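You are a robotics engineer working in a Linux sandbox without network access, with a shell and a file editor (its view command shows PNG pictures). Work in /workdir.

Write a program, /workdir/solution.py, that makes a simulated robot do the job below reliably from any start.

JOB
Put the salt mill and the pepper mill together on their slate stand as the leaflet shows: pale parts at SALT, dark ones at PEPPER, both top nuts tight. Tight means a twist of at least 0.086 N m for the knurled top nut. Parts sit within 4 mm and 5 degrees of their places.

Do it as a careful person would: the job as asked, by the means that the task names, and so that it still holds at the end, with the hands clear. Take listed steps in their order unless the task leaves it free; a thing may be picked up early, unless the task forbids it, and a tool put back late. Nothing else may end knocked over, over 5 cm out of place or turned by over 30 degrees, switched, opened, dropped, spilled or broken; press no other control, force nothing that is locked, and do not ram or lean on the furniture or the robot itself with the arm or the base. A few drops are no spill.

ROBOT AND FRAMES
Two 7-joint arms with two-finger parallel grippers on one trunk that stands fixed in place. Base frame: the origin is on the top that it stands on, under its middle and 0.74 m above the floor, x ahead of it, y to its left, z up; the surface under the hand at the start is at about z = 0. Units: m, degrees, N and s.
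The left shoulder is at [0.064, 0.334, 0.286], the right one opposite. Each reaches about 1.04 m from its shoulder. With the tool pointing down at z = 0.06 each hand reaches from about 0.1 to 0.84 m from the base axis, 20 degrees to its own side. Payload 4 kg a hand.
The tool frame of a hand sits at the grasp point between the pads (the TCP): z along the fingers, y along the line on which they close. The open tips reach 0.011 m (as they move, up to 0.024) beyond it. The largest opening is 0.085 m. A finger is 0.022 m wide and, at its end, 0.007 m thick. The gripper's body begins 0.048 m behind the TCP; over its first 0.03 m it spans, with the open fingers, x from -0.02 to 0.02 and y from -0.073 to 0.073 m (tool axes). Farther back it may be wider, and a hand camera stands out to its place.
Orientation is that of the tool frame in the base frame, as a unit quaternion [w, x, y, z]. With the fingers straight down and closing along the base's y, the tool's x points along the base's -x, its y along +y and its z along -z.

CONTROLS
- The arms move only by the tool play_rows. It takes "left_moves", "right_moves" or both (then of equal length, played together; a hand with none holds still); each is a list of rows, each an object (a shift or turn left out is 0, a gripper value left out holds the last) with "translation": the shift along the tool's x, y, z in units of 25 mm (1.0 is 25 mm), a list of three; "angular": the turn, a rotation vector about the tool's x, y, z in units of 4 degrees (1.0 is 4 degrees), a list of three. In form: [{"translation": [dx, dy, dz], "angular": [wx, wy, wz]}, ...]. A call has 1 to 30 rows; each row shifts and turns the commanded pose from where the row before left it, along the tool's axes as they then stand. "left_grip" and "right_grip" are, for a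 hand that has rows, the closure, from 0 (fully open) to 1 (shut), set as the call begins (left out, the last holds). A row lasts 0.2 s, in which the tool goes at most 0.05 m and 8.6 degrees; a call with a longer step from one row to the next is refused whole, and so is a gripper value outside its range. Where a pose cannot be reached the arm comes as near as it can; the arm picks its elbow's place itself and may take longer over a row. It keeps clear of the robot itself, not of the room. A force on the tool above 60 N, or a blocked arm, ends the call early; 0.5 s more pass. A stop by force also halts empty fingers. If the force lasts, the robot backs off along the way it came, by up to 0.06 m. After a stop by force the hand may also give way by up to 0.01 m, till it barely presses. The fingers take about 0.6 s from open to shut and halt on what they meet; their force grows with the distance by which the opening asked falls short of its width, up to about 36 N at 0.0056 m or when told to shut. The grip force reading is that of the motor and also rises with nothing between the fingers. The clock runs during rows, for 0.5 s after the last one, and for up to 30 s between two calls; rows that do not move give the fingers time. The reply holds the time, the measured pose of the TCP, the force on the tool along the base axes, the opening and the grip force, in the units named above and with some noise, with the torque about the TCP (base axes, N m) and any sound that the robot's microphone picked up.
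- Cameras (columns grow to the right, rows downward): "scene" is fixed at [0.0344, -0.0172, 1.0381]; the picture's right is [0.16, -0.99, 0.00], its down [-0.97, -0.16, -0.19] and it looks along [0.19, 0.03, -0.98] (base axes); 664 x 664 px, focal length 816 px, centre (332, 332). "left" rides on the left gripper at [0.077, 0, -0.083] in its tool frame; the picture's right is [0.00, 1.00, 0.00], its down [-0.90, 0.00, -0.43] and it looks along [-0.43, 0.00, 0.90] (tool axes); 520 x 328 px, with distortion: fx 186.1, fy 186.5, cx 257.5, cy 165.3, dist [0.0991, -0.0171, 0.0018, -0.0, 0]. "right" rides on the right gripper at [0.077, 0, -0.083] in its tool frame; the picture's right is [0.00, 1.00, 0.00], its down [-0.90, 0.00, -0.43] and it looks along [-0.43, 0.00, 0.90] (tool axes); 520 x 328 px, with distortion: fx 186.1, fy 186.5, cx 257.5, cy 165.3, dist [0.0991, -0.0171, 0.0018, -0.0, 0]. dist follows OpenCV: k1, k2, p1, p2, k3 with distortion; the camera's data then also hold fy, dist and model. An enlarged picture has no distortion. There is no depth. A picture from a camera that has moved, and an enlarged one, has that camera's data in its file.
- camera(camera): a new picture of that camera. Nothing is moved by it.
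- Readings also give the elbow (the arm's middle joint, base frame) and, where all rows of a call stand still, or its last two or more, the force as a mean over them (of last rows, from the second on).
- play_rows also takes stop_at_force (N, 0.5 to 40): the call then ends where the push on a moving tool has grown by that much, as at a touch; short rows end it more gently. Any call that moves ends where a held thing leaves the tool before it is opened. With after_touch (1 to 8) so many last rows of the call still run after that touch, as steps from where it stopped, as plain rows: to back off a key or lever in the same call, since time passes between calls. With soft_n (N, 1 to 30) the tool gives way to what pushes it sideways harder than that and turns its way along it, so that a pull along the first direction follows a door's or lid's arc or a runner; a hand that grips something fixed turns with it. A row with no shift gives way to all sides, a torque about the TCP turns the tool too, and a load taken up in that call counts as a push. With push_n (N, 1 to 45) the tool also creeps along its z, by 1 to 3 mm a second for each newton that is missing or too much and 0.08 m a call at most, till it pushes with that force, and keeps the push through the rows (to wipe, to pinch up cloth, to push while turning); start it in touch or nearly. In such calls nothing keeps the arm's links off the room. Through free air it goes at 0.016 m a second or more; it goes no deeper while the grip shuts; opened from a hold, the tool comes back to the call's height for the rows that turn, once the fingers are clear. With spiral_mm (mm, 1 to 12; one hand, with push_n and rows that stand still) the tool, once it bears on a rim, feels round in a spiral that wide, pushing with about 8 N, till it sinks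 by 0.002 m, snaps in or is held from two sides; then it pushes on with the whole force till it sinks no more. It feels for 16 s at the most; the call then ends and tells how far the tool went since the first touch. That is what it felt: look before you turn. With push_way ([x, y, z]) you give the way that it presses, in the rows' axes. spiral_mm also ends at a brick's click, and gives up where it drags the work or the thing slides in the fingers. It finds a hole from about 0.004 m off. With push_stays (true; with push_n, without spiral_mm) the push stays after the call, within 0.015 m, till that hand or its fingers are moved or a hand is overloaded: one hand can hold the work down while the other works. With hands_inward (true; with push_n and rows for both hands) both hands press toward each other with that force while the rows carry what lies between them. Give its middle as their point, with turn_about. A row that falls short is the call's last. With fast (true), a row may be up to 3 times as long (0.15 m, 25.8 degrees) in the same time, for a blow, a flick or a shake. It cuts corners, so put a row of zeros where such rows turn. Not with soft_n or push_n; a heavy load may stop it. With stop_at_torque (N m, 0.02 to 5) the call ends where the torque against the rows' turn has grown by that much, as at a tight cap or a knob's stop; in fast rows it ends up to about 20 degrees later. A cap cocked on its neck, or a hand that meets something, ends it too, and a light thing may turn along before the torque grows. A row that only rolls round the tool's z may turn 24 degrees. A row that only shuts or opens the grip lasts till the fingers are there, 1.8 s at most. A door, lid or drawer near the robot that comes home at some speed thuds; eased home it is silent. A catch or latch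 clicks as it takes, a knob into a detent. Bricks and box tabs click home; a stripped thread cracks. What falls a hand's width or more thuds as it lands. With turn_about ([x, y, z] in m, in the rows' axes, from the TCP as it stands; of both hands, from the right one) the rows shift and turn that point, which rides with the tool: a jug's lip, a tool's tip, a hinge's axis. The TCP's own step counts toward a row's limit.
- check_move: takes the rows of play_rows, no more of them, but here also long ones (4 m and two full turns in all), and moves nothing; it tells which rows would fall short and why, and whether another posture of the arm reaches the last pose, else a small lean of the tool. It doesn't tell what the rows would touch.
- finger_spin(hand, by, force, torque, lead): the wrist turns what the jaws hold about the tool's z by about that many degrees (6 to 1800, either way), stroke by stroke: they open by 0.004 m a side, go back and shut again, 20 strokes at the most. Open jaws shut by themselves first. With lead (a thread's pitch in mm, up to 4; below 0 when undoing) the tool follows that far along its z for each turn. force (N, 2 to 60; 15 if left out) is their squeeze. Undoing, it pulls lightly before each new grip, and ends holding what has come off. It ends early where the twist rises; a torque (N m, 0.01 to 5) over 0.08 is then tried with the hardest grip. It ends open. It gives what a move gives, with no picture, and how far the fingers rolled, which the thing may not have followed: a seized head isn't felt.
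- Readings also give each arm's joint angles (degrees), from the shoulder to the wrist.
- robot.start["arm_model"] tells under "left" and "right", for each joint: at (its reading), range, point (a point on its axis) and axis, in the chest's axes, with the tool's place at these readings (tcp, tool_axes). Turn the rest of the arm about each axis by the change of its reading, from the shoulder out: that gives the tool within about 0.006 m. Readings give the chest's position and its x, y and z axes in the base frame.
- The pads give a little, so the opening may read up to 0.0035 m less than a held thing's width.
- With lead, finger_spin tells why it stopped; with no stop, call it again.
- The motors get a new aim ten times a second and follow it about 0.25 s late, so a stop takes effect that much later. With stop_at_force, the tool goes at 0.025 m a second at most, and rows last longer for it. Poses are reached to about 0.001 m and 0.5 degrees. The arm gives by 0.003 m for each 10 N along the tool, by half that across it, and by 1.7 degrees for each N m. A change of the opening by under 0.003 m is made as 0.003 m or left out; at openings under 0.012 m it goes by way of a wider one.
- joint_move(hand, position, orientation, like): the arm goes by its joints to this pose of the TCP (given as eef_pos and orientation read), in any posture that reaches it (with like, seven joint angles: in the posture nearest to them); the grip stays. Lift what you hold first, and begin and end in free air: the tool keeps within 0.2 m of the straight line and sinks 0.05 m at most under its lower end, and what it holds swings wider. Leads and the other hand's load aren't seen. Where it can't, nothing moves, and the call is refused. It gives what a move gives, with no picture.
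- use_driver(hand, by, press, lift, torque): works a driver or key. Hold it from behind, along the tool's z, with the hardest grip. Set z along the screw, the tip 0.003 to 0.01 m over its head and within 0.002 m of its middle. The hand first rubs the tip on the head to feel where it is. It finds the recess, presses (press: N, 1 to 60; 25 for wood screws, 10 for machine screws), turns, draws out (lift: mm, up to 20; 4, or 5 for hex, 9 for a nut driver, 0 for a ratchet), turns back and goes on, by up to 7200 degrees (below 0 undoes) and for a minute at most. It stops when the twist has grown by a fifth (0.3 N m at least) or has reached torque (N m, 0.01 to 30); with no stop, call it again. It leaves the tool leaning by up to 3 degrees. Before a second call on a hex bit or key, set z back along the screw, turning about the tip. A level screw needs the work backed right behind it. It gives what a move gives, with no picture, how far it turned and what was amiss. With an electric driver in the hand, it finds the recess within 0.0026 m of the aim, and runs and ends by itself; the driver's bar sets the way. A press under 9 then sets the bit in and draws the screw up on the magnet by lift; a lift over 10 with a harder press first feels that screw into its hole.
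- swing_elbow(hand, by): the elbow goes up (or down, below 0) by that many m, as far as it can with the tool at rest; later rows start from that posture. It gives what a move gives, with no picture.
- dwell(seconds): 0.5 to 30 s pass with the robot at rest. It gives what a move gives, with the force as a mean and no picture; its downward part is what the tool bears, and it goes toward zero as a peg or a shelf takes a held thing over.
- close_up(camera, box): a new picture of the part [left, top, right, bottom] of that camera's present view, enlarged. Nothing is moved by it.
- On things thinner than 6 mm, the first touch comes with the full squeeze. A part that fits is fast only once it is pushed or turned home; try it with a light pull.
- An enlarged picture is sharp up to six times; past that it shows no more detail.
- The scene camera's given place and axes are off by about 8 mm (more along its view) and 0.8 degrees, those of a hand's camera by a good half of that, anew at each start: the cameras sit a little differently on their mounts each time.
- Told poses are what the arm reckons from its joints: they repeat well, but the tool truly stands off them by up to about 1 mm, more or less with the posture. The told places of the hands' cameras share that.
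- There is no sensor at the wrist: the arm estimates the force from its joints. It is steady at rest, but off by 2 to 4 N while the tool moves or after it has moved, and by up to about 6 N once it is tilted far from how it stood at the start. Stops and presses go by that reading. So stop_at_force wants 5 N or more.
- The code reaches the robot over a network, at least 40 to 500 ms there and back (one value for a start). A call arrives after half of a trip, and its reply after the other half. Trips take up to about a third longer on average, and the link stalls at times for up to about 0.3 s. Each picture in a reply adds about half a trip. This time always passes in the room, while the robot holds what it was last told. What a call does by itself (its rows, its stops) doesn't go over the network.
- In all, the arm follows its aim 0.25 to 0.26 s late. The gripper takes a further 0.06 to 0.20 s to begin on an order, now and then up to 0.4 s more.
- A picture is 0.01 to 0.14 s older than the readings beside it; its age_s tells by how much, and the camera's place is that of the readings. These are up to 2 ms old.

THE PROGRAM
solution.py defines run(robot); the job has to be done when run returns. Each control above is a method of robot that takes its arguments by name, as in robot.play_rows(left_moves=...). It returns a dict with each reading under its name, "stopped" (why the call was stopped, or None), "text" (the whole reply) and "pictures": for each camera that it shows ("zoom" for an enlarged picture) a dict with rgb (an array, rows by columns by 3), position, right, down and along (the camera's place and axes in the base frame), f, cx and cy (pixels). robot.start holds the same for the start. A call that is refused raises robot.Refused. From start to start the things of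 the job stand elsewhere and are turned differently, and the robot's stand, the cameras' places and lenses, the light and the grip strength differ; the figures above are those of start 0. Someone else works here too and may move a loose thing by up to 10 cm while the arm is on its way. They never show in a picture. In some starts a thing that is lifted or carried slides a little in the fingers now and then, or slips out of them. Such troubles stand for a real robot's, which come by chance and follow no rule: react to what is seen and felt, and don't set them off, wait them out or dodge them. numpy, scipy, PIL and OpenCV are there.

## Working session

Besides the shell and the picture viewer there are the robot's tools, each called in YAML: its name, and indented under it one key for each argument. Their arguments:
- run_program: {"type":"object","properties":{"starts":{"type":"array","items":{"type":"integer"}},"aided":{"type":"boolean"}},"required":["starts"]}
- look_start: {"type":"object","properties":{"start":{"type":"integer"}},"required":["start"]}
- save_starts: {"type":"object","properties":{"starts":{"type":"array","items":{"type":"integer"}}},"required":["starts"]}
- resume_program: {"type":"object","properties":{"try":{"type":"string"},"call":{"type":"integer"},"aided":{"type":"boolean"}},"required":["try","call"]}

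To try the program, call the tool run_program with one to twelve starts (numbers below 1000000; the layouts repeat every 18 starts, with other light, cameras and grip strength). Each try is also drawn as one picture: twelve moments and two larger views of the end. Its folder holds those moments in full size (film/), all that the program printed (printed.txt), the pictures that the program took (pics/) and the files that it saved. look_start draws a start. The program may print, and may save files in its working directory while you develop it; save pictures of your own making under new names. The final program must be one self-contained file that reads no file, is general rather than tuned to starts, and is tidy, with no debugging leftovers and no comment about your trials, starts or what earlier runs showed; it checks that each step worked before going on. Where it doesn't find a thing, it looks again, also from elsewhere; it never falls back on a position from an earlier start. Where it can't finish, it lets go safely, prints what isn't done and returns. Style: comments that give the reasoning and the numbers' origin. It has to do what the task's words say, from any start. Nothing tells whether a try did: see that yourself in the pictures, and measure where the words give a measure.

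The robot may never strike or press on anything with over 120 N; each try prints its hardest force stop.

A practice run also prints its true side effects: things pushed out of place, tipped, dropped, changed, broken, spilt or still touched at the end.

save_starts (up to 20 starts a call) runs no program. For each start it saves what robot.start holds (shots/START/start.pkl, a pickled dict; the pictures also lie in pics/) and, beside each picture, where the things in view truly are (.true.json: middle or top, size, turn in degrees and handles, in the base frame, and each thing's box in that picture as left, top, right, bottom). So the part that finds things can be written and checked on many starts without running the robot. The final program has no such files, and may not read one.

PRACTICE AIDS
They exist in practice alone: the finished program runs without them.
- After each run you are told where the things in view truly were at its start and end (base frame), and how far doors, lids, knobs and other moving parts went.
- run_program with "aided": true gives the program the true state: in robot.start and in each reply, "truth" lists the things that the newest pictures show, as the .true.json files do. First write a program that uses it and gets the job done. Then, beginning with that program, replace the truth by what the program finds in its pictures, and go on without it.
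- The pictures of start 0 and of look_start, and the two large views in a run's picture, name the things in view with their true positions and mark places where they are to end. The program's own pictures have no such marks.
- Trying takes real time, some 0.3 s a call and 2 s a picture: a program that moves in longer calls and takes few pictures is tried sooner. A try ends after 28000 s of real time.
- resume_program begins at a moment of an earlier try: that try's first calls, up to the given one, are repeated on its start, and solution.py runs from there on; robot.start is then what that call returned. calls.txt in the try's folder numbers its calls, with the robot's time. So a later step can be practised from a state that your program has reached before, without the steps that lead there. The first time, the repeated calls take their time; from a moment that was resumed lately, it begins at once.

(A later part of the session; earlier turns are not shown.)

View /workdir/v/m0.png

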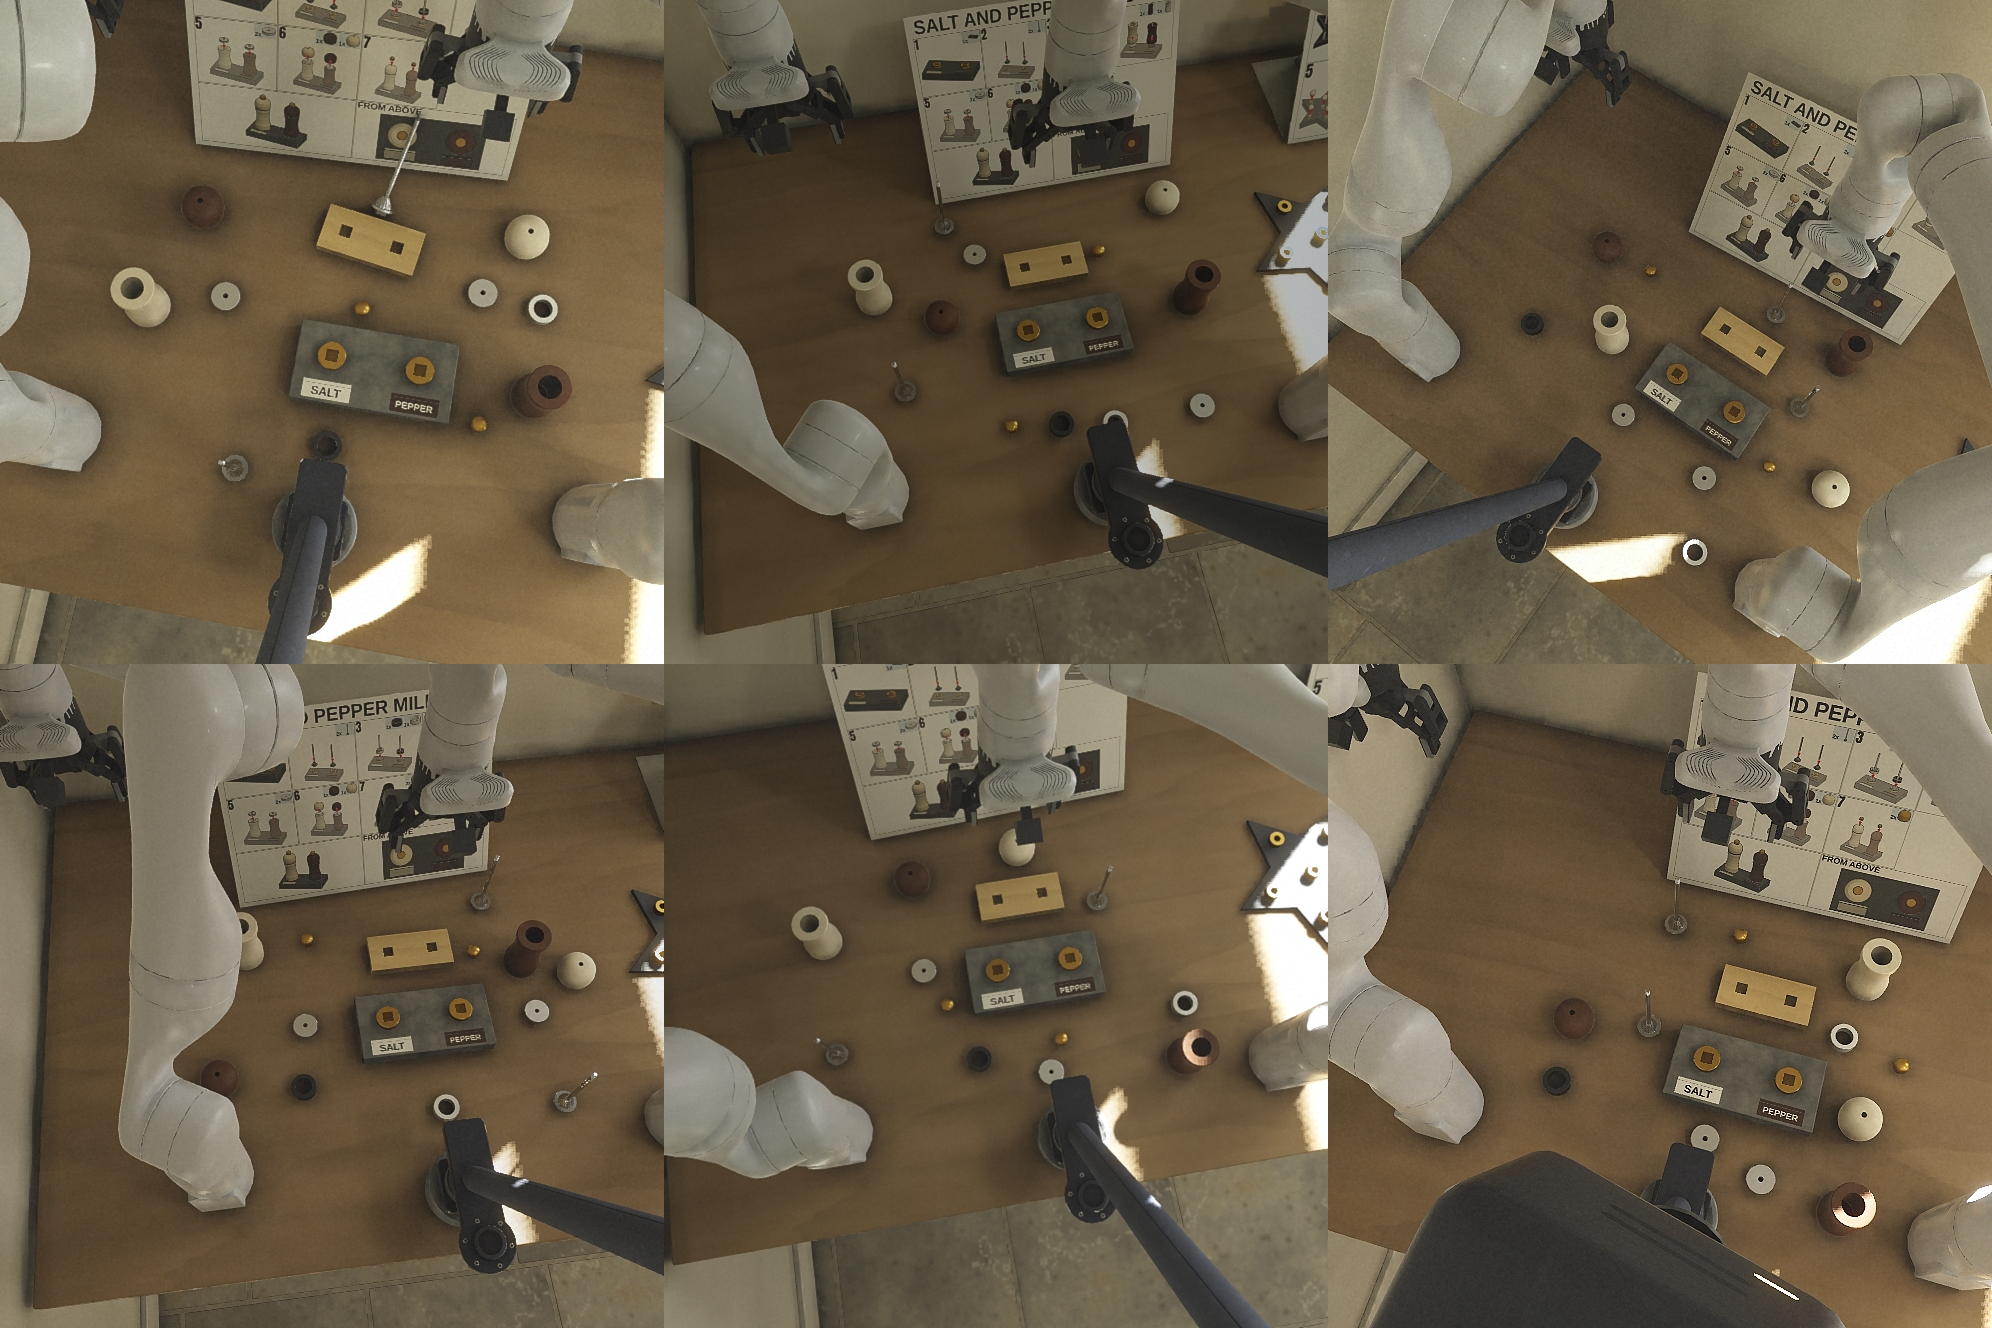

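View /workdir/v/m1.png

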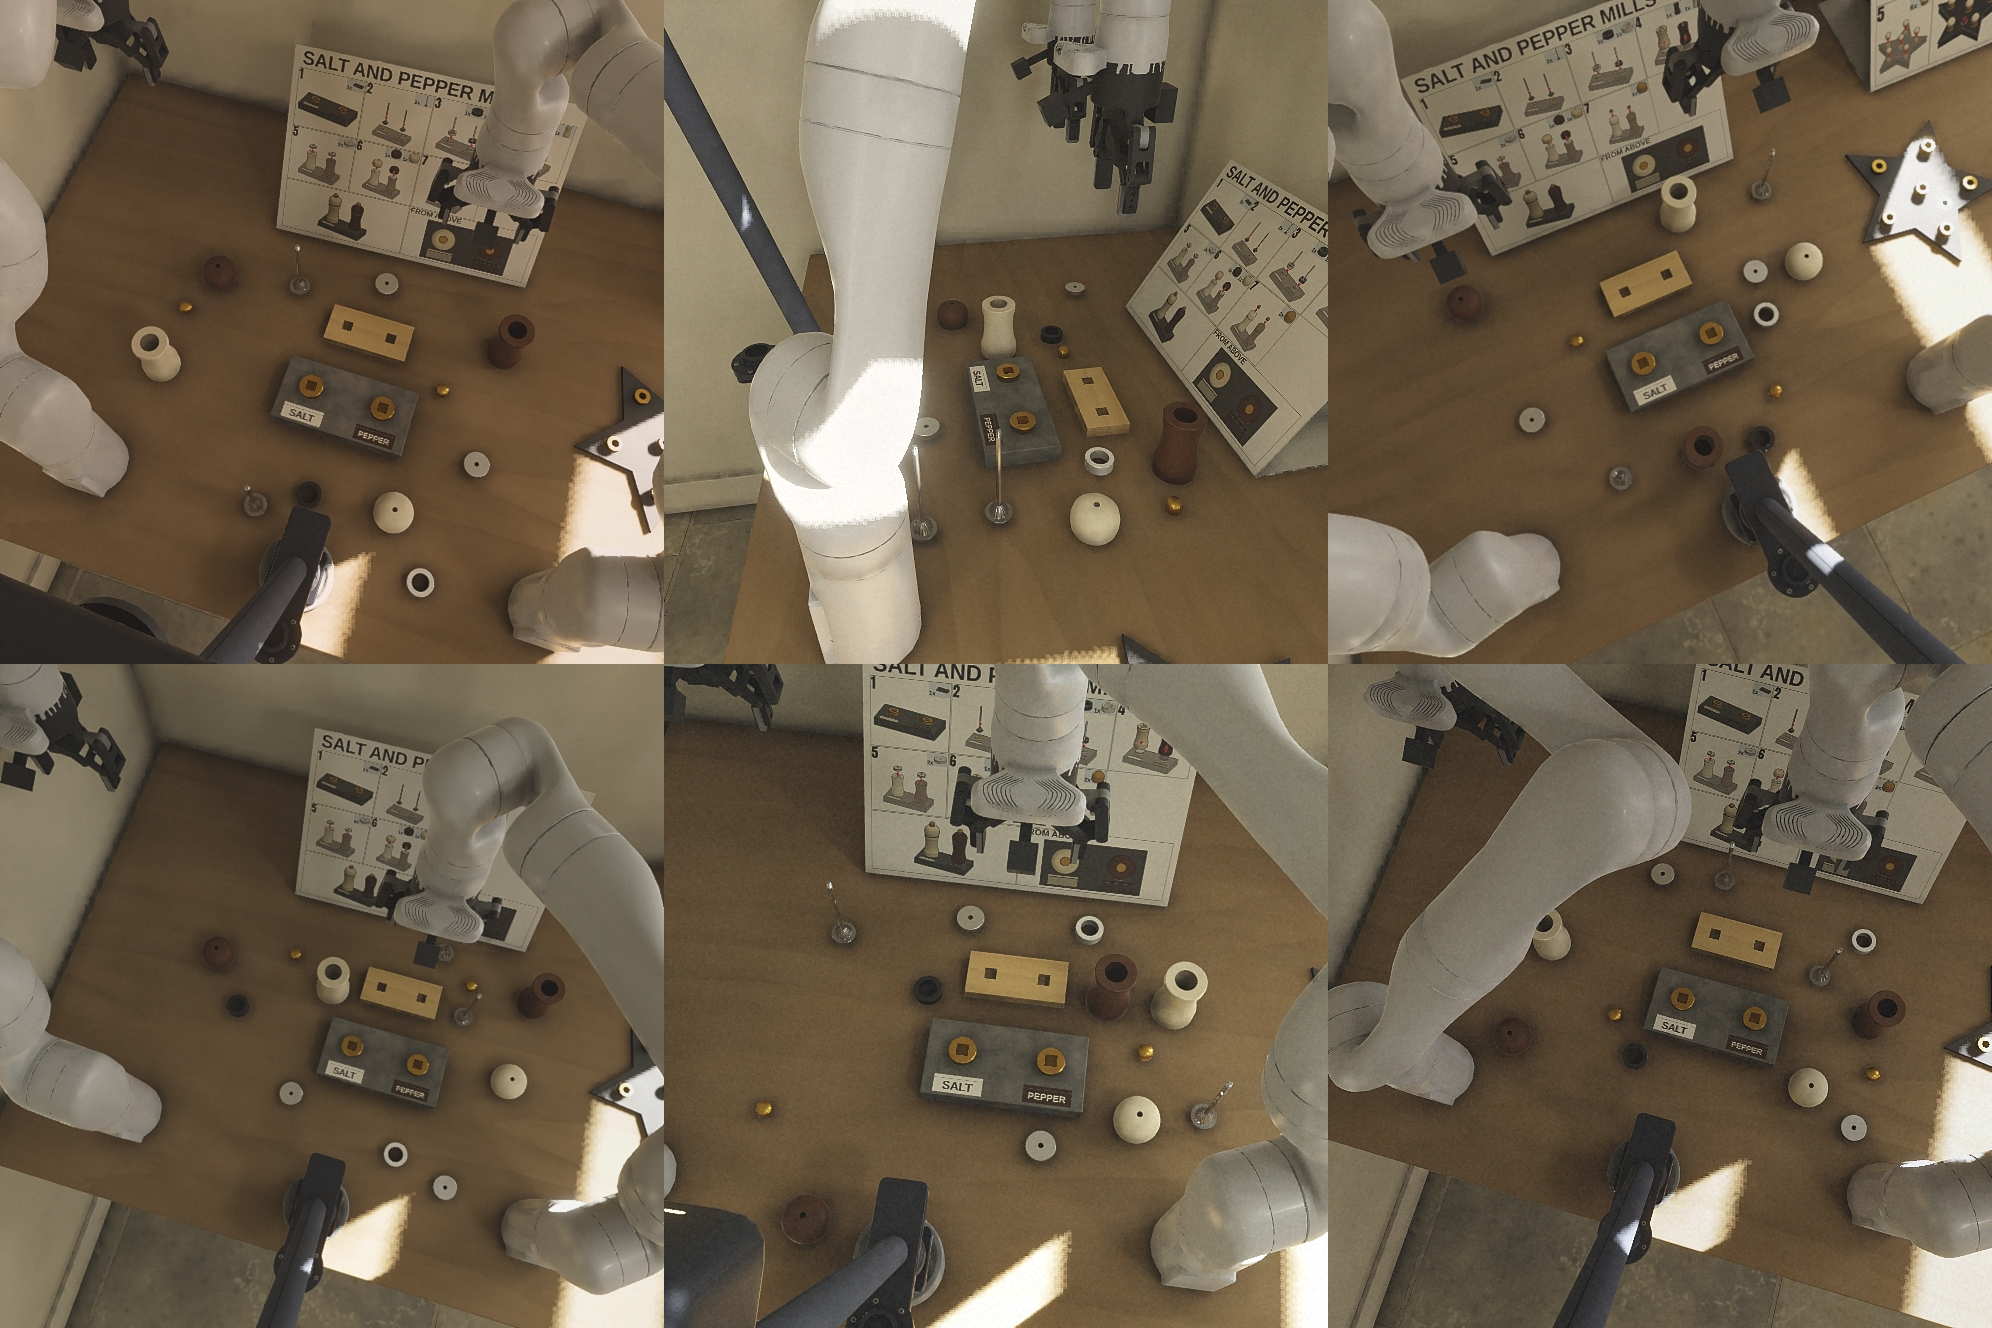

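View /workdir/v/m2.png

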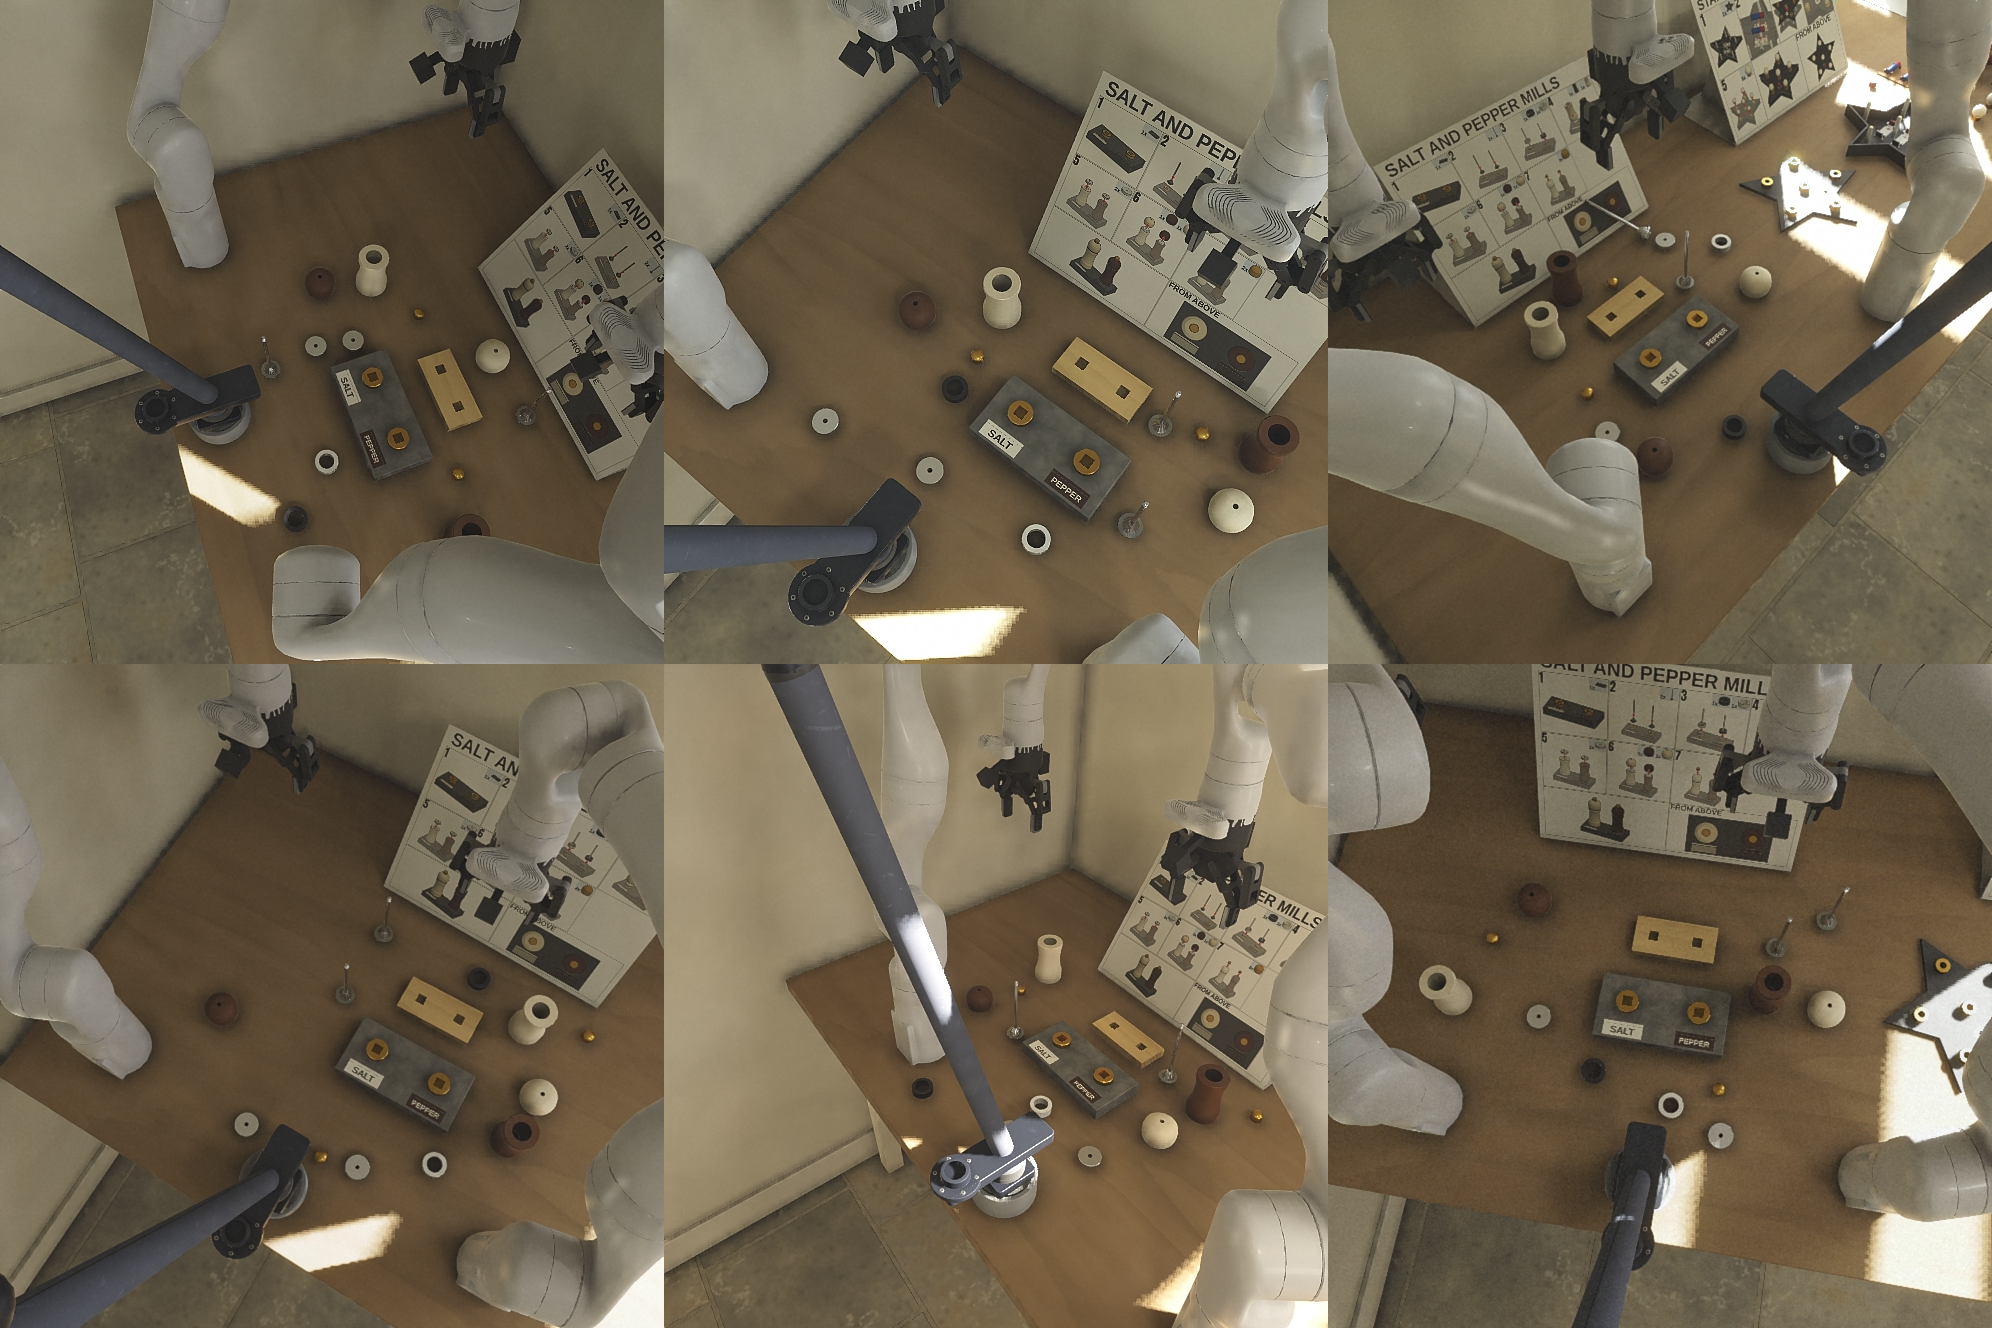

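```bash
cd /workdir; python3 -c "
import json,pickle
for s in range(18):
    T={}
    for c in ['scene','left','right']:
        for t in json.load(open(f'shots/{s}/pics/000_{c}.true.json'))['things']:
            T[(t['name'],tuple(t['centre']))]=t
    d=pickle.load(open(f'shots/{s}/start.pkl','rb'))
    print('--',s,len(T),d['pictures']['scene']['position'],d['pictures']['scene']['f'],d['left_eef_pos'],d['right_eef_pos'])
    print('  ; '.join(f\"{k[0].replace('mill ','').replace('grinding ','').replace('knurled top ','')} {k[1][0]},{k[1][1]} y{int(t['yaw'])}\"+(f\" TILT{t['tilt']} z{k[1][2]}\" if t['tilt'] else '') for k,t in sorted(T.items())))
"
```

```text
-- 0 15 [ 0.0344 -0.0172  1.0381] 816.2 [0.479, 0.3507, 0.2484] [0.4475, -0.1021, 0.2756]
drive plate 0.263,0.164 y172  ; drive plate 0.324,-0.161 y89  ; nut 0.156,-0.179 y15  ; nut 0.277,-0.012 y66  ; leaflet 0.571,0.041 y-87  ; spindle 0.051,0.109 y74  ; spindle 0.464,-0.028 y83 TILT58 z0.046  ; pepper ring 0.097,0.003 y-3  ; pepper barrel 0.202,-0.241 y94  ; pepper head 0.375,0.216 y-66  ; salt ring 0.315,-0.239 y-28  ; salt barrel 0.235,0.261 y-121  ; salt head 0.406,-0.207 y-28  ; slate stand 0.198,-0.04 y-90  ; spindle block 0.369,-0.008 y-99
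-- 1 15 [-0.1179  0.1839  0.9978] 667.5 [0.4376, 0.3223, 0.3313] [0.3765, -0.0001, 0.3031]
drive plate 0.094,-0.17 y-79  ; drive plate 0.416,0.121 y-145  ; nut 0.119,0.119 y-137  ; nut 0.384,-0.084 y176  ; leaflet 0.626,-0.041 y-90  ; spindle 0.203,0.267 y178  ; spindle 0.48,0.162 y157  ; pepper ring 0.107,0.044 y44  ; pepper barrel 0.271,-0.206 y155  ; pepper head 0.311,0.192 y79  ; salt ring 0.093,-0.034 y49  ; salt barrel 0.37,0.295 y-96  ; salt head 0.459,-0.214 y160  ; slate stand 0.248,0.01 y-90  ; spindle block 0.373,0.01 y-90
-- 2 15 [-0.0101 -0.1666  1.0324] 639.7 [0.4971, 0.3053, 0.252] [0.4359, -0.1459, 0.2562]
drive plate 0.146,-0.163 y-119  ; drive plate 0.154,0.001 y54  ; nut 0.221,-0.238 y68  ; nut 0.393,0.113 y54  ; leaflet 0.608,-0.099 y-86  ; spindle 0.329,-0.228 y8  ; spindle 0.449,-0.111 y166  ; pepper ring 0.194,0.221 y-117  ; pepper barrel 0.443,-0.246 y-15  ; pepper head 0.383,0.201 y64  ; salt ring 0.045,-0.212 y99  ; salt barrel 0.252,0.095 y106  ; salt head 0.244,-0.334 y71  ; slate stand 0.248,-0.09 y-90  ; spindle block 0.373,-0.09 y-90
-- 3 15 [-0.1345  0.1961  1.0105] 707.3 [0.4886, 0.434, 0.3099] [0.3757, 0.0086, 0.3012]
drive plate 0.247,-0.166 y60  ; drive plate 0.267,0.189 y-168  ; nut 0.362,-0.091 y74  ; nut 0.415,0.17 y105  ; leaflet 0.597,0.069 y-87  ; spindle 0.103,-0.174 y76  ; spindle 0.451,-0.121 y25  ; pepper ring 0.172,0.201 y-26  ; pepper barrel 0.337,-0.163 y-81  ; pepper head 0.196,0.322 y-163  ; salt ring 0.116,0.0 y-150  ; salt barrel 0.403,0.269 y-106  ; salt head 0.305,-0.242 y89  ; slate stand 0.248,0.01 y-90  ; spindle block 0.373,0.01 y-90
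-- 4 15 [-0.0111  0.1133  1.0439] 694.8 [0.3484, 0.5208, 0.3532] [0.3752, 0.0294, 0.295]
drive plate 0.095,0.012 y92  ; drive plate 0.28,0.175 y-112  ; nut 0.142,-0.012 y-14  ; nut 0.222,0.148 y73  ; leaflet 0.618,0.022 y-87  ; spindle 0.175,0.321 y168  ; spindle 0.348,-0.108 y-27  ; pepper ring 0.132,0.114 y154  ; pepper barrel 0.085,-0.189 y20  ; pepper head 0.429,0.172 y-23  ; salt ring 0.164,-0.206 y-122  ; salt barrel 0.353,0.322 y-135  ; salt head 0.455,0.0 y25  ; slate stand 0.248,0.01 y-90  ; spindle block 0.373,0.01 y-90
-- 5 15 [-0.1195 -0.0185  1.0374] 796.8 [0.4167, 0.4683, 0.2716] [0.3733, 0.048, 0.3281]
drive plate 0.076,-0.091 y32  ; drive plate 0.107,-0.009 y-119  ; nut 0.275,-0.239 y13  ; nut 0.406,0.015 y-134  ; leaflet 0.569,-0.065 y-89  ; spindle 0.237,0.104 y-66  ; spindle 0.398,0.11 y-92  ; pepper ring 0.129,0.201 y-103  ; pepper barrel 0.061,-0.195 y117  ; pepper head 0.217,0.205 y37  ; salt ring 0.293,-0.156 y-72  ; salt barrel 0.386,-0.172 y-136  ; salt head 0.185,-0.197 y-10  ; slate stand 0.198,-0.04 y-90  ; spindle block 0.323,-0.04 y-90
-- 6 15 [-0.0681 -0.0683  1.0507] 722.8 [0.5241, 0.4219, 0.2898] [0.4484, -0.1006, 0.2736]
drive plate 0.224,-0.198 y68  ; drive plate 0.466,0.008 y-3  ; nut 0.32,-0.123 y-7  ; nut 0.328,0.299 y33  ; leaflet 0.618,0.008 y-87  ; spindle 0.071,0.087 y116  ; spindle 0.42,0.14 y24  ; pepper ring 0.108,0.019 y-67  ; pepper barrel 0.411,-0.199 y-74  ; pepper head 0.398,0.269 y-40  ; salt ring 0.042,-0.163 y-36  ; salt barrel 0.228,0.299 y-116  ; salt head 0.12,-0.102 y9  ; slate stand 0.248,0.01 y-90  ; spindle block 0.373,0.01 y-90
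-- 7 15 [ 0.1249 -0.6873  0.5895] 602.2 [0.4148, 0.3514, 0.2899] [0.3751, -0.0201, 0.3137]
drive plate 0.129,-0.06 y0  ; drive plate 0.434,0.283 y-108  ; nut 0.36,0.085 y25  ; nut 0.41,-0.24 y177  ; leaflet 0.615,0.005 y-87  ; spindle 0.114,-0.227 y66  ; spindle 0.203,-0.218 y10  ; pepper ring 0.353,0.139 y-109  ; pepper barrel 0.436,-0.178 y74  ; pepper head 0.193,0.214 y-143  ; salt ring 0.344,-0.156 y31  ; salt barrel 0.258,0.114 y-151  ; salt head 0.309,-0.25 y81  ; slate stand 0.248,-0.04 y-90  ; spindle block 0.373,-0.04 y-90
-- 8 15 [0.0469 0.1223 1.0184] 685.7 [0.4082, 0.2112, 0.3326] [0.4407, -0.1303, 0.3425]
drive plate 0.25,0.248 y-7  ; drive plate 0.322,-0.154 y-77  ; nut 0.142,-0.099 y147  ; nut 0.334,0.142 y-169  ; leaflet 0.612,0.001 y-90  ; spindle 0.119,0.161 y-1  ; spindle 0.443,-0.223 y-119  ; pepper ring 0.087,-0.049 y-145  ; pepper barrel 0.108,0.038 y-77  ; pepper head 0.457,0.276 y-52  ; salt ring 0.253,-0.138 y88  ; salt barrel 0.46,-0.084 y117  ; salt head 0.305,-0.228 y-92  ; slate stand 0.248,0.01 y-90  ; spindle block 0.373,0.01 y-90
-- 9 15 [ 0.0238 -0.0127  1.0663] 647.2 [0.4375, 0.4483, 0.3427] [0.3737, -0.045, 0.3086]
drive plate 0.084,-0.186 y170  ; drive plate 0.157,0.09 y129  ; nut 0.392,0.154 y-179  ; nut 0.421,-0.152 y115  ; leaflet 0.603,-0.018 y-89  ; spindle 0.363,-0.152 y95  ; spindle 0.467,-0.094 y99  ; pepper ring 0.275,0.222 y178  ; pepper barrel 0.422,-0.262 y-172  ; pepper head 0.354,0.283 y155  ; salt ring 0.111,-0.098 y-134  ; salt barrel 0.351,0.075 y176  ; salt head 0.275,-0.246 y-37  ; slate stand 0.248,-0.04 y-90  ; spindle block 0.373,-0.04 y-90
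-- 10 15 [-0.1254 -0.1101  1.0605] 883.2 [0.4837, 0.2482, 0.3345] [0.3651, -0.0903, 0.3322]
drive plate 0.155,-0.144 y137  ; drive plate 0.455,-0.017 y-50  ; nut 0.157,0.197 y18  ; nut 0.294,-0.263 y92  ; leaflet 0.608,-0.071 y-90  ; spindle 0.218,-0.339 y13  ; spindle 0.41,0.149 y-25  ; pepper ring 0.343,0.023 y40  ; pepper barrel 0.36,-0.21 y-93  ; pepper head 0.032,0.116 y-81  ; salt ring 0.46,-0.178 y90  ; salt barrel 0.36,-0.296 y-70  ; salt head 0.201,-0.257 y-71  ; slate stand 0.248,-0.09 y-90  ; spindle block 0.373,-0.09 y-90
-- 11 15 [-4.0000e-04 -2.5000e-02  1.0325e+00] 691.6 [0.4267, 0.3362, 0.2891] [0.3689, -0.0745, 0.3452]
drive plate 0.144,-0.273 y47  ; drive plate 0.45,0.101 y47  ; nut 0.21,0.107 y-67  ; nut 0.228,-0.284 y-125  ; leaflet 0.613,-0.097 y-90  ; spindle 0.354,-0.176 y-69  ; spindle 0.467,0.003 y67  ; pepper ring 0.157,0.061 y-23  ; pepper barrel 0.306,-0.265 y172  ; pepper head 0.136,0.243 y-10  ; salt ring 0.427,-0.229 y100  ; salt barrel 0.295,0.235 y65  ; salt head 0.181,-0.196 y-175  ; slate stand 0.248,-0.04 y-90  ; spindle block 0.373,-0.04 y-90
-- 12 15 [ 0.0656 -0.3763  1.0109] 623.8 [0.4914, 0.2318, 0.2951] [0.4989, -0.2148, 0.2584]
drive plate 0.189,0.061 y160  ; drive plate 0.254,0.049 y85  ; nut 0.328,-0.225 y-40  ; nut 0.383,0.059 y-143  ; leaflet 0.624,-0.097 y-89  ; spindle 0.103,0.046 y135  ; spindle 0.473,-0.176 y57  ; pepper ring 0.064,-0.203 y71  ; pepper barrel 0.289,-0.318 y126  ; pepper head 0.237,0.173 y18  ; salt ring 0.139,-0.136 y71  ; salt barrel 0.328,0.149 y21  ; salt head 0.467,-0.063 y80  ; slate stand 0.248,-0.09 y-90  ; spindle block 0.373,-0.09 y-90
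-- 13 15 [-0.0233 -0.2371  1.0393] 778.7 [0.4559, 0.2956, 0.2799] [0.4259, -0.1729, 0.3488]
drive plate 0.087,0.175 y-61  ; drive plate 0.123,0.016 y128  ; nut 0.293,0.071 y-69  ; nut 0.393,-0.245 y165  ; leaflet 0.572,-0.091 y-90  ; spindle 0.228,-0.237 y-59  ; spindle 0.367,-0.193 y69  ; pepper ring 0.235,0.065 y118  ; pepper barrel 0.417,-0.32 y-132  ; pepper head 0.293,0.185 y-40  ; salt ring 0.139,-0.151 y180  ; salt barrel 0.374,0.089 y21  ; salt head 0.324,-0.329 y75  ; slate stand 0.248,-0.09 y-90  ; spindle block 0.373,-0.09 y-90
-- 14 15 [-0.1492  0.4381  0.8723] 621.7 [0.4356, 0.3251, 0.274] [0.3748, -0.0238, 0.335]
drive plate 0.217,0.197 y-82  ; drive plate 0.439,-0.154 y149  ; nut 0.292,0.172 y97  ; nut 0.434,-0.013 y68  ; leaflet 0.627,0.01 y-90  ; spindle 0.34,-0.105 y-56  ; spindle 0.52,-0.108 y-89 TILT60 z0.045  ; pepper ring 0.086,0.052 y-61  ; pepper barrel 0.474,0.059 y-57  ; pepper head 0.135,0.175 y-81  ; salt ring 0.358,-0.223 y-79  ; salt barrel 0.411,0.154 y-83  ; salt head 0.247,-0.19 y-117  ; slate stand 0.248,0.01 y-90  ; spindle block 0.373,0.01 y-90
-- 15 15 [-0.0275 -0.1248  1.0554] 656.6 [0.4713, 0.272, 0.2798] [0.4501, -0.0937, 0.2717]
drive plate 0.054,0.085 y16  ; drive plate 0.084,-0.096 y1  ; nut 0.07,-0.04 y121  ; nut 0.456,-0.321 y177  ; leaflet 0.619,-0.111 y-93  ; spindle 0.319,0.059 y165  ; spindle 0.451,0.058 y-13  ; pepper ring 0.459,-0.122 y-34  ; pepper barrel 0.237,-0.277 y-166  ; pepper head 0.192,0.223 y-164  ; salt ring 0.147,-0.196 y-2  ; salt barrel 0.42,-0.226 y50  ; salt head 0.32,-0.29 y78  ; slate stand 0.248,-0.09 y-90  ; spindle block 0.373,-0.09 y-90
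-- 16 14 [-0.283  -0.3861  0.8056] 593.3 [0.4011, 0.4823, 0.3084] [0.3752, 0.0271, 0.3436]
drive plate 0.138,-0.041 y150  ; nut 0.3,0.344 y117  ; nut 0.417,-0.146 y-84  ; leaflet 0.575,0.093 y-91  ; spindle 0.213,0.249 y86  ; spindle 0.364,0.0 y13  ; pepper ring -0.001,0.237 y114  ; pepper barrel 0.356,-0.083 y77  ; pepper head 0.211,0.366 y-89  ; salt ring 0.14,0.083 y73  ; salt barrel 0.383,0.355 y164  ; salt head 0.259,-0.074 y-164  ; slate stand 0.248,0.11 y-90  ; spindle block 0.373,0.11 y-90
-- 17 15 [-0.0032 -0.0265  1.0444] 695.0 [0.4759, 0.4087, 0.3136] [0.4509, -0.0881, 0.3095]
drive plate 0.083,-0.106 y27  ; drive plate 0.215,0.198 y-112  ; nut 0.15,-0.093 y-170  ; nut 0.329,0.298 y-145  ; leaflet 0.618,0.054 y-89  ; spindle 0.388,-0.15 y21  ; spindle 0.447,-0.224 y67  ; pepper ring 0.147,0.098 y138  ; pepper barrel 0.305,-0.144 y-29  ; pepper head 0.401,0.245 y73  ; salt ring 0.114,-0.026 y29  ; salt barrel 0.223,0.337 y59  ; salt head 0.299,-0.238 y79  ; slate stand 0.248,0.01 y-90  ; spindle block 0.373,0.01 y-90
```

```bash
cd /workdir; cat > solution.py <<'E'
import numpy as np, time
from PIL import Image
def run(robot):
    import os,sys
    print(os.getcwd(), sys.version)
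    r=robot.joint_move(hand='right',position=[0.35,-0.45,0.35],orientation=[0,0,1,0])
    print(r['text'])
    r=robot.camera(camera='scene')
    print(r.keys())
    for i,b in enumerate([[280,35,440,195],[430,55,590,215],[270,140,430,300],[410,150,570,310],[260,280,440,460],[230,230,340,340],[120,300,230,410],[300,440,450,610],[160,220,270,330],[420,300,560,440]]):
        r=robot.close_up(camera='scene',box=b)
        p=r['pictures']['zoom']
        print({k:(v if k!='rgb' else v.shape) for k,v in p.items()})
    print(r['text'])
    r=robot.close_up(camera='right',box=[200,100,300,200])
    p=r['pictures']['zoom']
    print({k:(v if k!='rgb' else v.shape) for k,v in p.items()})
    r=robot.close_up(camera='right',box=[0,0,520,328])
    p=r['pictures']['zoom']
    print({k:(v if k!='rgb' else v.shape) for k,v in p.items()})
    r=robot.close_up(camera='scene',box=[0,0,664,664])
    p=r['pictures']['zoom']
    print({k:(v if k!='rgb' else v.shape) for k,v in p.items()})
    r=robot.play_rows(right_moves=[{'translation':[0,0,-1]}])
    print(r['text'], r['pictures'].keys(), r.keys())
E
```

```text
(no output)
```

run_program:
  starts: [6]
  aided: true

```text
start 6: the program ran to its end; ended at 7 s after 16 calls; force stops 0; side effects: none; picture: runs/003_start6/film.png
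truly, at the start (base frame, m): mill spindle middle [0.42, 0.14, 0.069], turned 24.0 degrees; salt grinding ring middle [0.042, -0.163, 0.007], turned -36.0 degrees; salt mill barrel middle [0.228, 0.299, 0.046], turned -116.0 degrees; drive plate middle [0.466, 0.008, 0.006], turned -3.0 degrees; salt mill head middle [0.12, -0.102, 0.02], turned 9.0 degrees; mill spindle middle [0.071, 0.087, 0.069], turned 116.0 degrees; pepper grinding ring middle [0.108, 0.019, 0.007], turned -67.0 degrees; pepper mill barrel middle [0.411, -0.199, 0.046], turned -74.0 degrees; drive plate middle [0.224, -0.198, 0.006], turned 68.0 degrees; pepper mill head middle [0.398, 0.269, 0.02], turned -40.0 degrees; knurled top nut middle [0.328, 0.299, 0.009], turned 33.0 degrees; knurled top nut middle [0.32, -0.123, 0.009], turned -7.0 degrees; leaflet middle [0.618, 0.008, 0.133], turned -87.0 degrees; spindle block middle [0.373, 0.01, 0.009], turned -90.0 degrees; slate mill stand middle [0.248, 0.01, 0.018], turned -90.0 degrees
truly, at the end (base frame, m): mill spindle middle [0.42, 0.14, 0.069], turned 24.0 degrees; salt grinding ring middle [0.042, -0.163, 0.007], turned -36.0 degrees; salt mill barrel middle [0.228, 0.299, 0.046], turned -116.0 degrees; drive plate middle [0.466, 0.008, 0.006], turned -3.0 degrees; salt mill head middle [0.12, -0.102, 0.02], turned 9.0 degrees; mill spindle middle [0.071, 0.087, 0.069], turned 116.0 degrees; pepper grinding ring middle [0.108, 0.019, 0.007], turned -67.0 degrees; pepper mill barrel middle [0.411, -0.199, 0.046], turned -74.0 degrees; drive plate middle [0.224, -0.198, 0.006], turned 68.0 degrees; pepper mill head middle [0.398, 0.269, 0.02], turned -40.0 degrees; knurled top nut middle [0.328, 0.299, 0.009], turned 33.0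 degrees; knurled top nut middle [0.32, -0.123, 0.009], turned -7.0 degrees; star face plate middle [0.348, -0.448, 0.01], turned -54.0 degrees
: array([-0.8775, -0.2811, -0.3886]), 'along': array([ 0.3701,  0.1185, -0.9214]), 'f': 4363.2, 'cx': 1038.3, 'cy': 676.1, 'age_s': 0.027, 'rgb': (664, 664, 3)}
{'position': array([-0.0681, -0.0683,  1.0507]), 'right': array([ 0.3051, -0.9523,  0.    ]), 'down': array([-0.8775, -0.2811, -0.3886]), 'along': array([ 0.3701,  0.1185, -0.9214]), 'f': 3428.3, 'cx': -417.4, 'cy': 151.8, 'age_s': 0.041, 'rgb': (664, 664, 3)}
4.74 times; it has an f, cx and cy of its own
{'position': array([ 0.2726, -0.4501,  0.4322]), 'right': array([ 2.8e-03,  1.0e+00, -8.0e-04]), 'down': array([ 0.9012, -0.0022,  0.4334]), 'along': array([ 0.4334, -0.0019, -0.9012]), 'f': 615.4, 'cx': 284.1, 'cy': 213.3, 'age_s': 0.028, 'rgb': (327, 520, 3)}
{'position': array([ 0.2726, -0.4501,  0.4322]), 'right': array([ 2.9e-03,  1.0e+00, -7.0e-04]), 'down': array([ 0.9012, -0.0022,  0.4334]), 'along': array([ 0.4334, -0.0019, -0.9012]), 'f': 197.4, 'cx': 257.8, 'cy': 165.4, 'age_s': 0.032, 'rgb': (327, 520, 3)}
{'position': array([-0.0681, -0.0683,  1.0507]), 'right': array([ 0.3051, -0.9523,  0.    ]), 'down': array([-0.8775, -0.2811, -0.3886]), 'along': array([ 0.3701,  0.1185, -0.9214]), 'f': 722.8, 'cx': 332.0, 'cy': 332.0, 'age_s': 0.039, 'rgb': (664, 664, 3)}
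clock: 6.8
left_eef_pos: [0.5241, 0.4218, 0.2898]
left_orientation: [-0.001, 0.001, 1.0, 0.001]
left_contact_force: [0.1, 0.1, 0.0]
left_ft_torque: [0.0, 0.03, -0.02]
left_opening: 0.0853
left_grip_force: 0.0
left_joint angles: [10.2, 25.2, 33.6, 80.7, -13.8, 78.2, -156.3]
left_elbow: [0.2409, 0.304, 0.6649]
right_eef_pos: [0.3497, -0.4497, 0.3752]
right_orientation: [0.003, 0.001, 1.0, 0.001]
right_contact_force: [-0.2, 0.2, -0.8]
right_ft_torque: [0.04, 0.05, -0.06]
right_opening: 0.0853
right_grip_force: 0.1
right_joint angles: [95.0, -43.0, 60.2, 95.5, 38.0, 105.2, 148.6]
right_elbow: [0.0929, -0.6109, 0.597]
right joints allow a turn about the tool's z of: [360.0, -40.0]
chest position: [-0.0001, 0.0002, 0.2859]
chest axes: [[1.0, 0.0, 0.0], [0.0, 1.0, 0.0], [0.0, 0.0, 1.0]] dict_keys([]) dict_keys(['stopped', 'text', 'clock', 'left_eef_pos', 'left_orientation', 'left_contact_force', 'left_ft_torque', 'left_opening', 'left_grip_force', 'left_joint angles', 'left_elbow', 'right_eef_pos', 'right_orientation', 'right_contact_force', 'right_ft_torque', 'right_opening', 'right_grip_force', 'right_joint angles', 'right_elbow', "right joints allow a turn about the tool's z of", 'chest position', 'chest axes', 'truth', 'pictures'])
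```

```bash
cd /workdir; ls -R runs/003_start6; head -30 runs/003_start6/printed.txt | cut -c1-300; cat runs/003_start6/calls.txt | cut -c1-200; python3 -c "
from PIL import Image
import glob
fs=sorted(glob.glob('runs/003_start6/pics/*zoom*.png'))
print(fs)
m=Image.new('RGB',(664*2,664*2))
for i in range(4): m.paste(Image.open(fs[i]),(664*(i%2),664*(i//2)))
m.save('v/a.png')
m=Image.new('RGB',(664*3,664*2))
for i in range(6): m.paste(Image.open(fs[4+i]),(664*(i%3),664*(i//3)))
m.save('v/b.png')
"
```

```text
runs/003_start6:
calls.txt
film
film.png
pics
printed.txt
solution.py

runs/003_start6/film:
00_0s.png
01_0s.png
02_0s.png
03_5s.png
04_5s.png
05_5s.png
06_5s.png
07_5s.png
08_5s.png
09_7s.png
10_7s.png
11_7s.png

runs/003_start6/pics:
000_left.json
000_left.png
000_right.json
000_right.png
000_scene.json
000_scene.png
002_scene.json
002_scene.png
003_zoom.json
003_zoom.png
004_zoom.json
004_zoom.png
005_zoom.json
005_zoom.png
006_zoom.json
006_zoom.png
007_zoom.json
007_zoom.png
008_zoom.json
008_zoom.png
009_zoom.json
009_zoom.png
010_zoom.json
010_zoom.png
011_zoom.json
011_zoom.png
012_zoom.json
012_zoom.png
013_zoom.json
013_zoom.png
014_zoom.json
014_zoom.png
015_zoom.json
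015_zoom.png
/workdir/runs/003_start6 3.13.15 (main, Aug  5 2026, 12:25:43) [GCC 15.3.0]
clock: 4.9
left_eef_pos: [0.5241, 0.4218, 0.2898]
left_orientation: [-0.001, 0.001, 1.0, 0.001]
left_contact_force: [0.3, 0.0, 0.0]
left_ft_torque: [0.0, 0.07, -0.02]
left_opening: 0.0853
left_grip_force: 0.1
left_joint angles: [10.2, 25.2, 33.6, 80.8, -13.8, 78.2, -156.3]
left_elbow: [0.2409, 0.304, 0.6649]
right_eef_pos: [0.3502, -0.4501, 0.3498]
right_orientation: [0.002, 0.001, 1.0, 0.0]
right_contact_force: [1.2, 0.2, 0.7]
right_ft_torque: [-0.11, 0.18, 0.04]
right_opening: 0.0853
right_grip_force: 0.0
right_joint angles: [94.9, -44.6, 61.4, 99.7, 39.2, 102.0, 147.4]
right_elbow: [0.0939, -0.6199, 0.589]
chest position: [-0.0001, 0.0002, 0.2859]
chest axes: [[1.0, 0.0, 0.0], [0.0, 1.0, 0.0], [0.0, 0.0, 1.0]]
dict_keys(['stopped', 'text', 'taken', 'truth', 'pictures'])
{'position': array([-0.0681, -0.0683,  1.0507]), 'right': array([ 0.3051, -0.9523,  0.    ]), 'down': array([-0.8775, -0.2811, -0.3886]), 'along': array([ 0.3701,  0.1185, -0.9214]), 'f': 2999.7, 'cx': 215.8, 'cy': 1232.6, 'age_s': 0.034, 'rgb': (664, 664, 3)}
{'position': array([-0.0681, -0.0683,  1.0507]), 'right': array([ 0.3051, -0.9523,  0.    ]), 'down': array([-0.8775, -0.2811, -0.3886]), 'along': array([ 0.3701,  0.1185, -0.9214]), 'f': 2999.7, 'cx': -406.7, 'cy': 1149.6, 'age_s': 0.025, 'rgb': (664, 664, 3)}
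{'position': array([-0.0681, -0.0683,  1.0507]), 'right': array([ 0.3051, -0.9523,  0.    ]), 'down': array([-0.8775, -0.2811, -0.3886]), 'along': array([ 0.3701,  0.1185, -0.9214]), 'f': 2999.7, 'cx': 257.3, 'cy': 796.8, 'age_s': 0.038, 'rgb': (664, 664, 3)}
{'position': array([-0.0681, -0.0683,  1.0507]), 'right': array([ 0.3051, -0.9523,  0.    ]), 'down': array([-0.8775, -0.2811, -0.3886]), 'along': array([ 0.3701,  0.1185, -0.9214]), 'f': 2999.7, 'cx': -323.7, 'cy': 755.3, 'age_s': 0.029, 'rgb': (664, 664, 3)}
{'position': array([-0.0681, -0.0683,  1.0507]), 'right': array([ 0.3051, -0.9523,  0.    ]), 'down': array([-0.8775, -0.2811, -0.3886]), 'along': array([ 0.3701,  0.1185, -0.9214]), 'f': 2666.4, 'cx': 265.6, 'cy': 191.8, 'age_s': 0.052, 'rgb': (664, 664, 3)}
{'position': array([-0.0681, -0.0683,  1.0507]), 'right': array([ 0.3051, -0.9523,  0.    ]), 'down': array([-0.8775, -0.2811, -0.3886]), 'along': array([ 0.3701,  0.1185, -0.9214]), 'f': 4363.2, 'cx': 615.7, 'cy': 615.7, 'age_s': 0.033, 'rgb': (664, 664, 3)}
{'position': array([-0.0681, -0.0683,  1.0507]), 'right': array([ 0.3051, -0.9523,  0.    ]), 'down': array([-0.8775, -0.2811, -0.3886]), 'along': array([ 0.3701,  0.1185, -0.9214]), 'f': 4363.2, 'cx': 1279.7, 'cy': 193.2, 'age_s': 0.023, 'rgb': (664, 664, 3)}
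{'position': array([-0.0681, -0.0683,  1.0507]), 'right': array([ 0.3051, -0.9523,  0.    ]), 'down': array([-0.8775, -0.2811, -0.3886]), 'along': array([ 0.3701,  0.1185, -0.9214]), 'f': 2823.3, 'cx': 164.0, 'cy': -421.8, 'age_s': 0.047, 'rgb': (664, 664, 3)}
{'position': array([-0.0681, -0.0683,  1.0507]), 'right': array([ 0.3051, -0.9523,  0.    ]), 'down': array([-0.8775, -0.2811, -0.3886]), 'along': array([ 0.3701,  0.1185, -0.9214]), 'f': 4363.2, 'cx': 1038.3, 'cy': 676.1, 'age_s': 0.027, 'rgb': (664, 664, 3)}
1 4.9 s joint_move
2 4.9 s camera
3 5.0 s close_up
4 5.1 s close_up
5 5.2 s close_up
6 5.2 s close_up
7 5.3 s close_up
8 5.4 s close_up
9 5.5 s close_up
10 5.6 s close_up
11 5.7 s close_up
12 5.8 s close_up
13 5.8 s close_up
14 5.9 s close_up
15 6.0 s close_up
16 6.8 s play_rows
['runs/003_start6/pics/003_zoom.png', 'runs/003_start6/pics/004_zoom.png', 'runs/003_start6/pics/005_zoom.png', 'runs/003_start6/pics/006_zoom.png', 'runs/003_start6/pics/007_zoom.png', 'runs/003_start6/pics/008_zoom.png', 'runs/003_start6/pics/009_zoom.png', 'runs/003_start6/pics/010_zoom.png', 'runs/003_start6/pics/011_zoom.png', 'runs/003_start6/pics/012_zoom.png', 'runs/003_start6/pics/013_zoom.png', 'runs/003_start6/pics/014_zoom.png', 'runs/003_start6/pics/015_zoom.png']
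```

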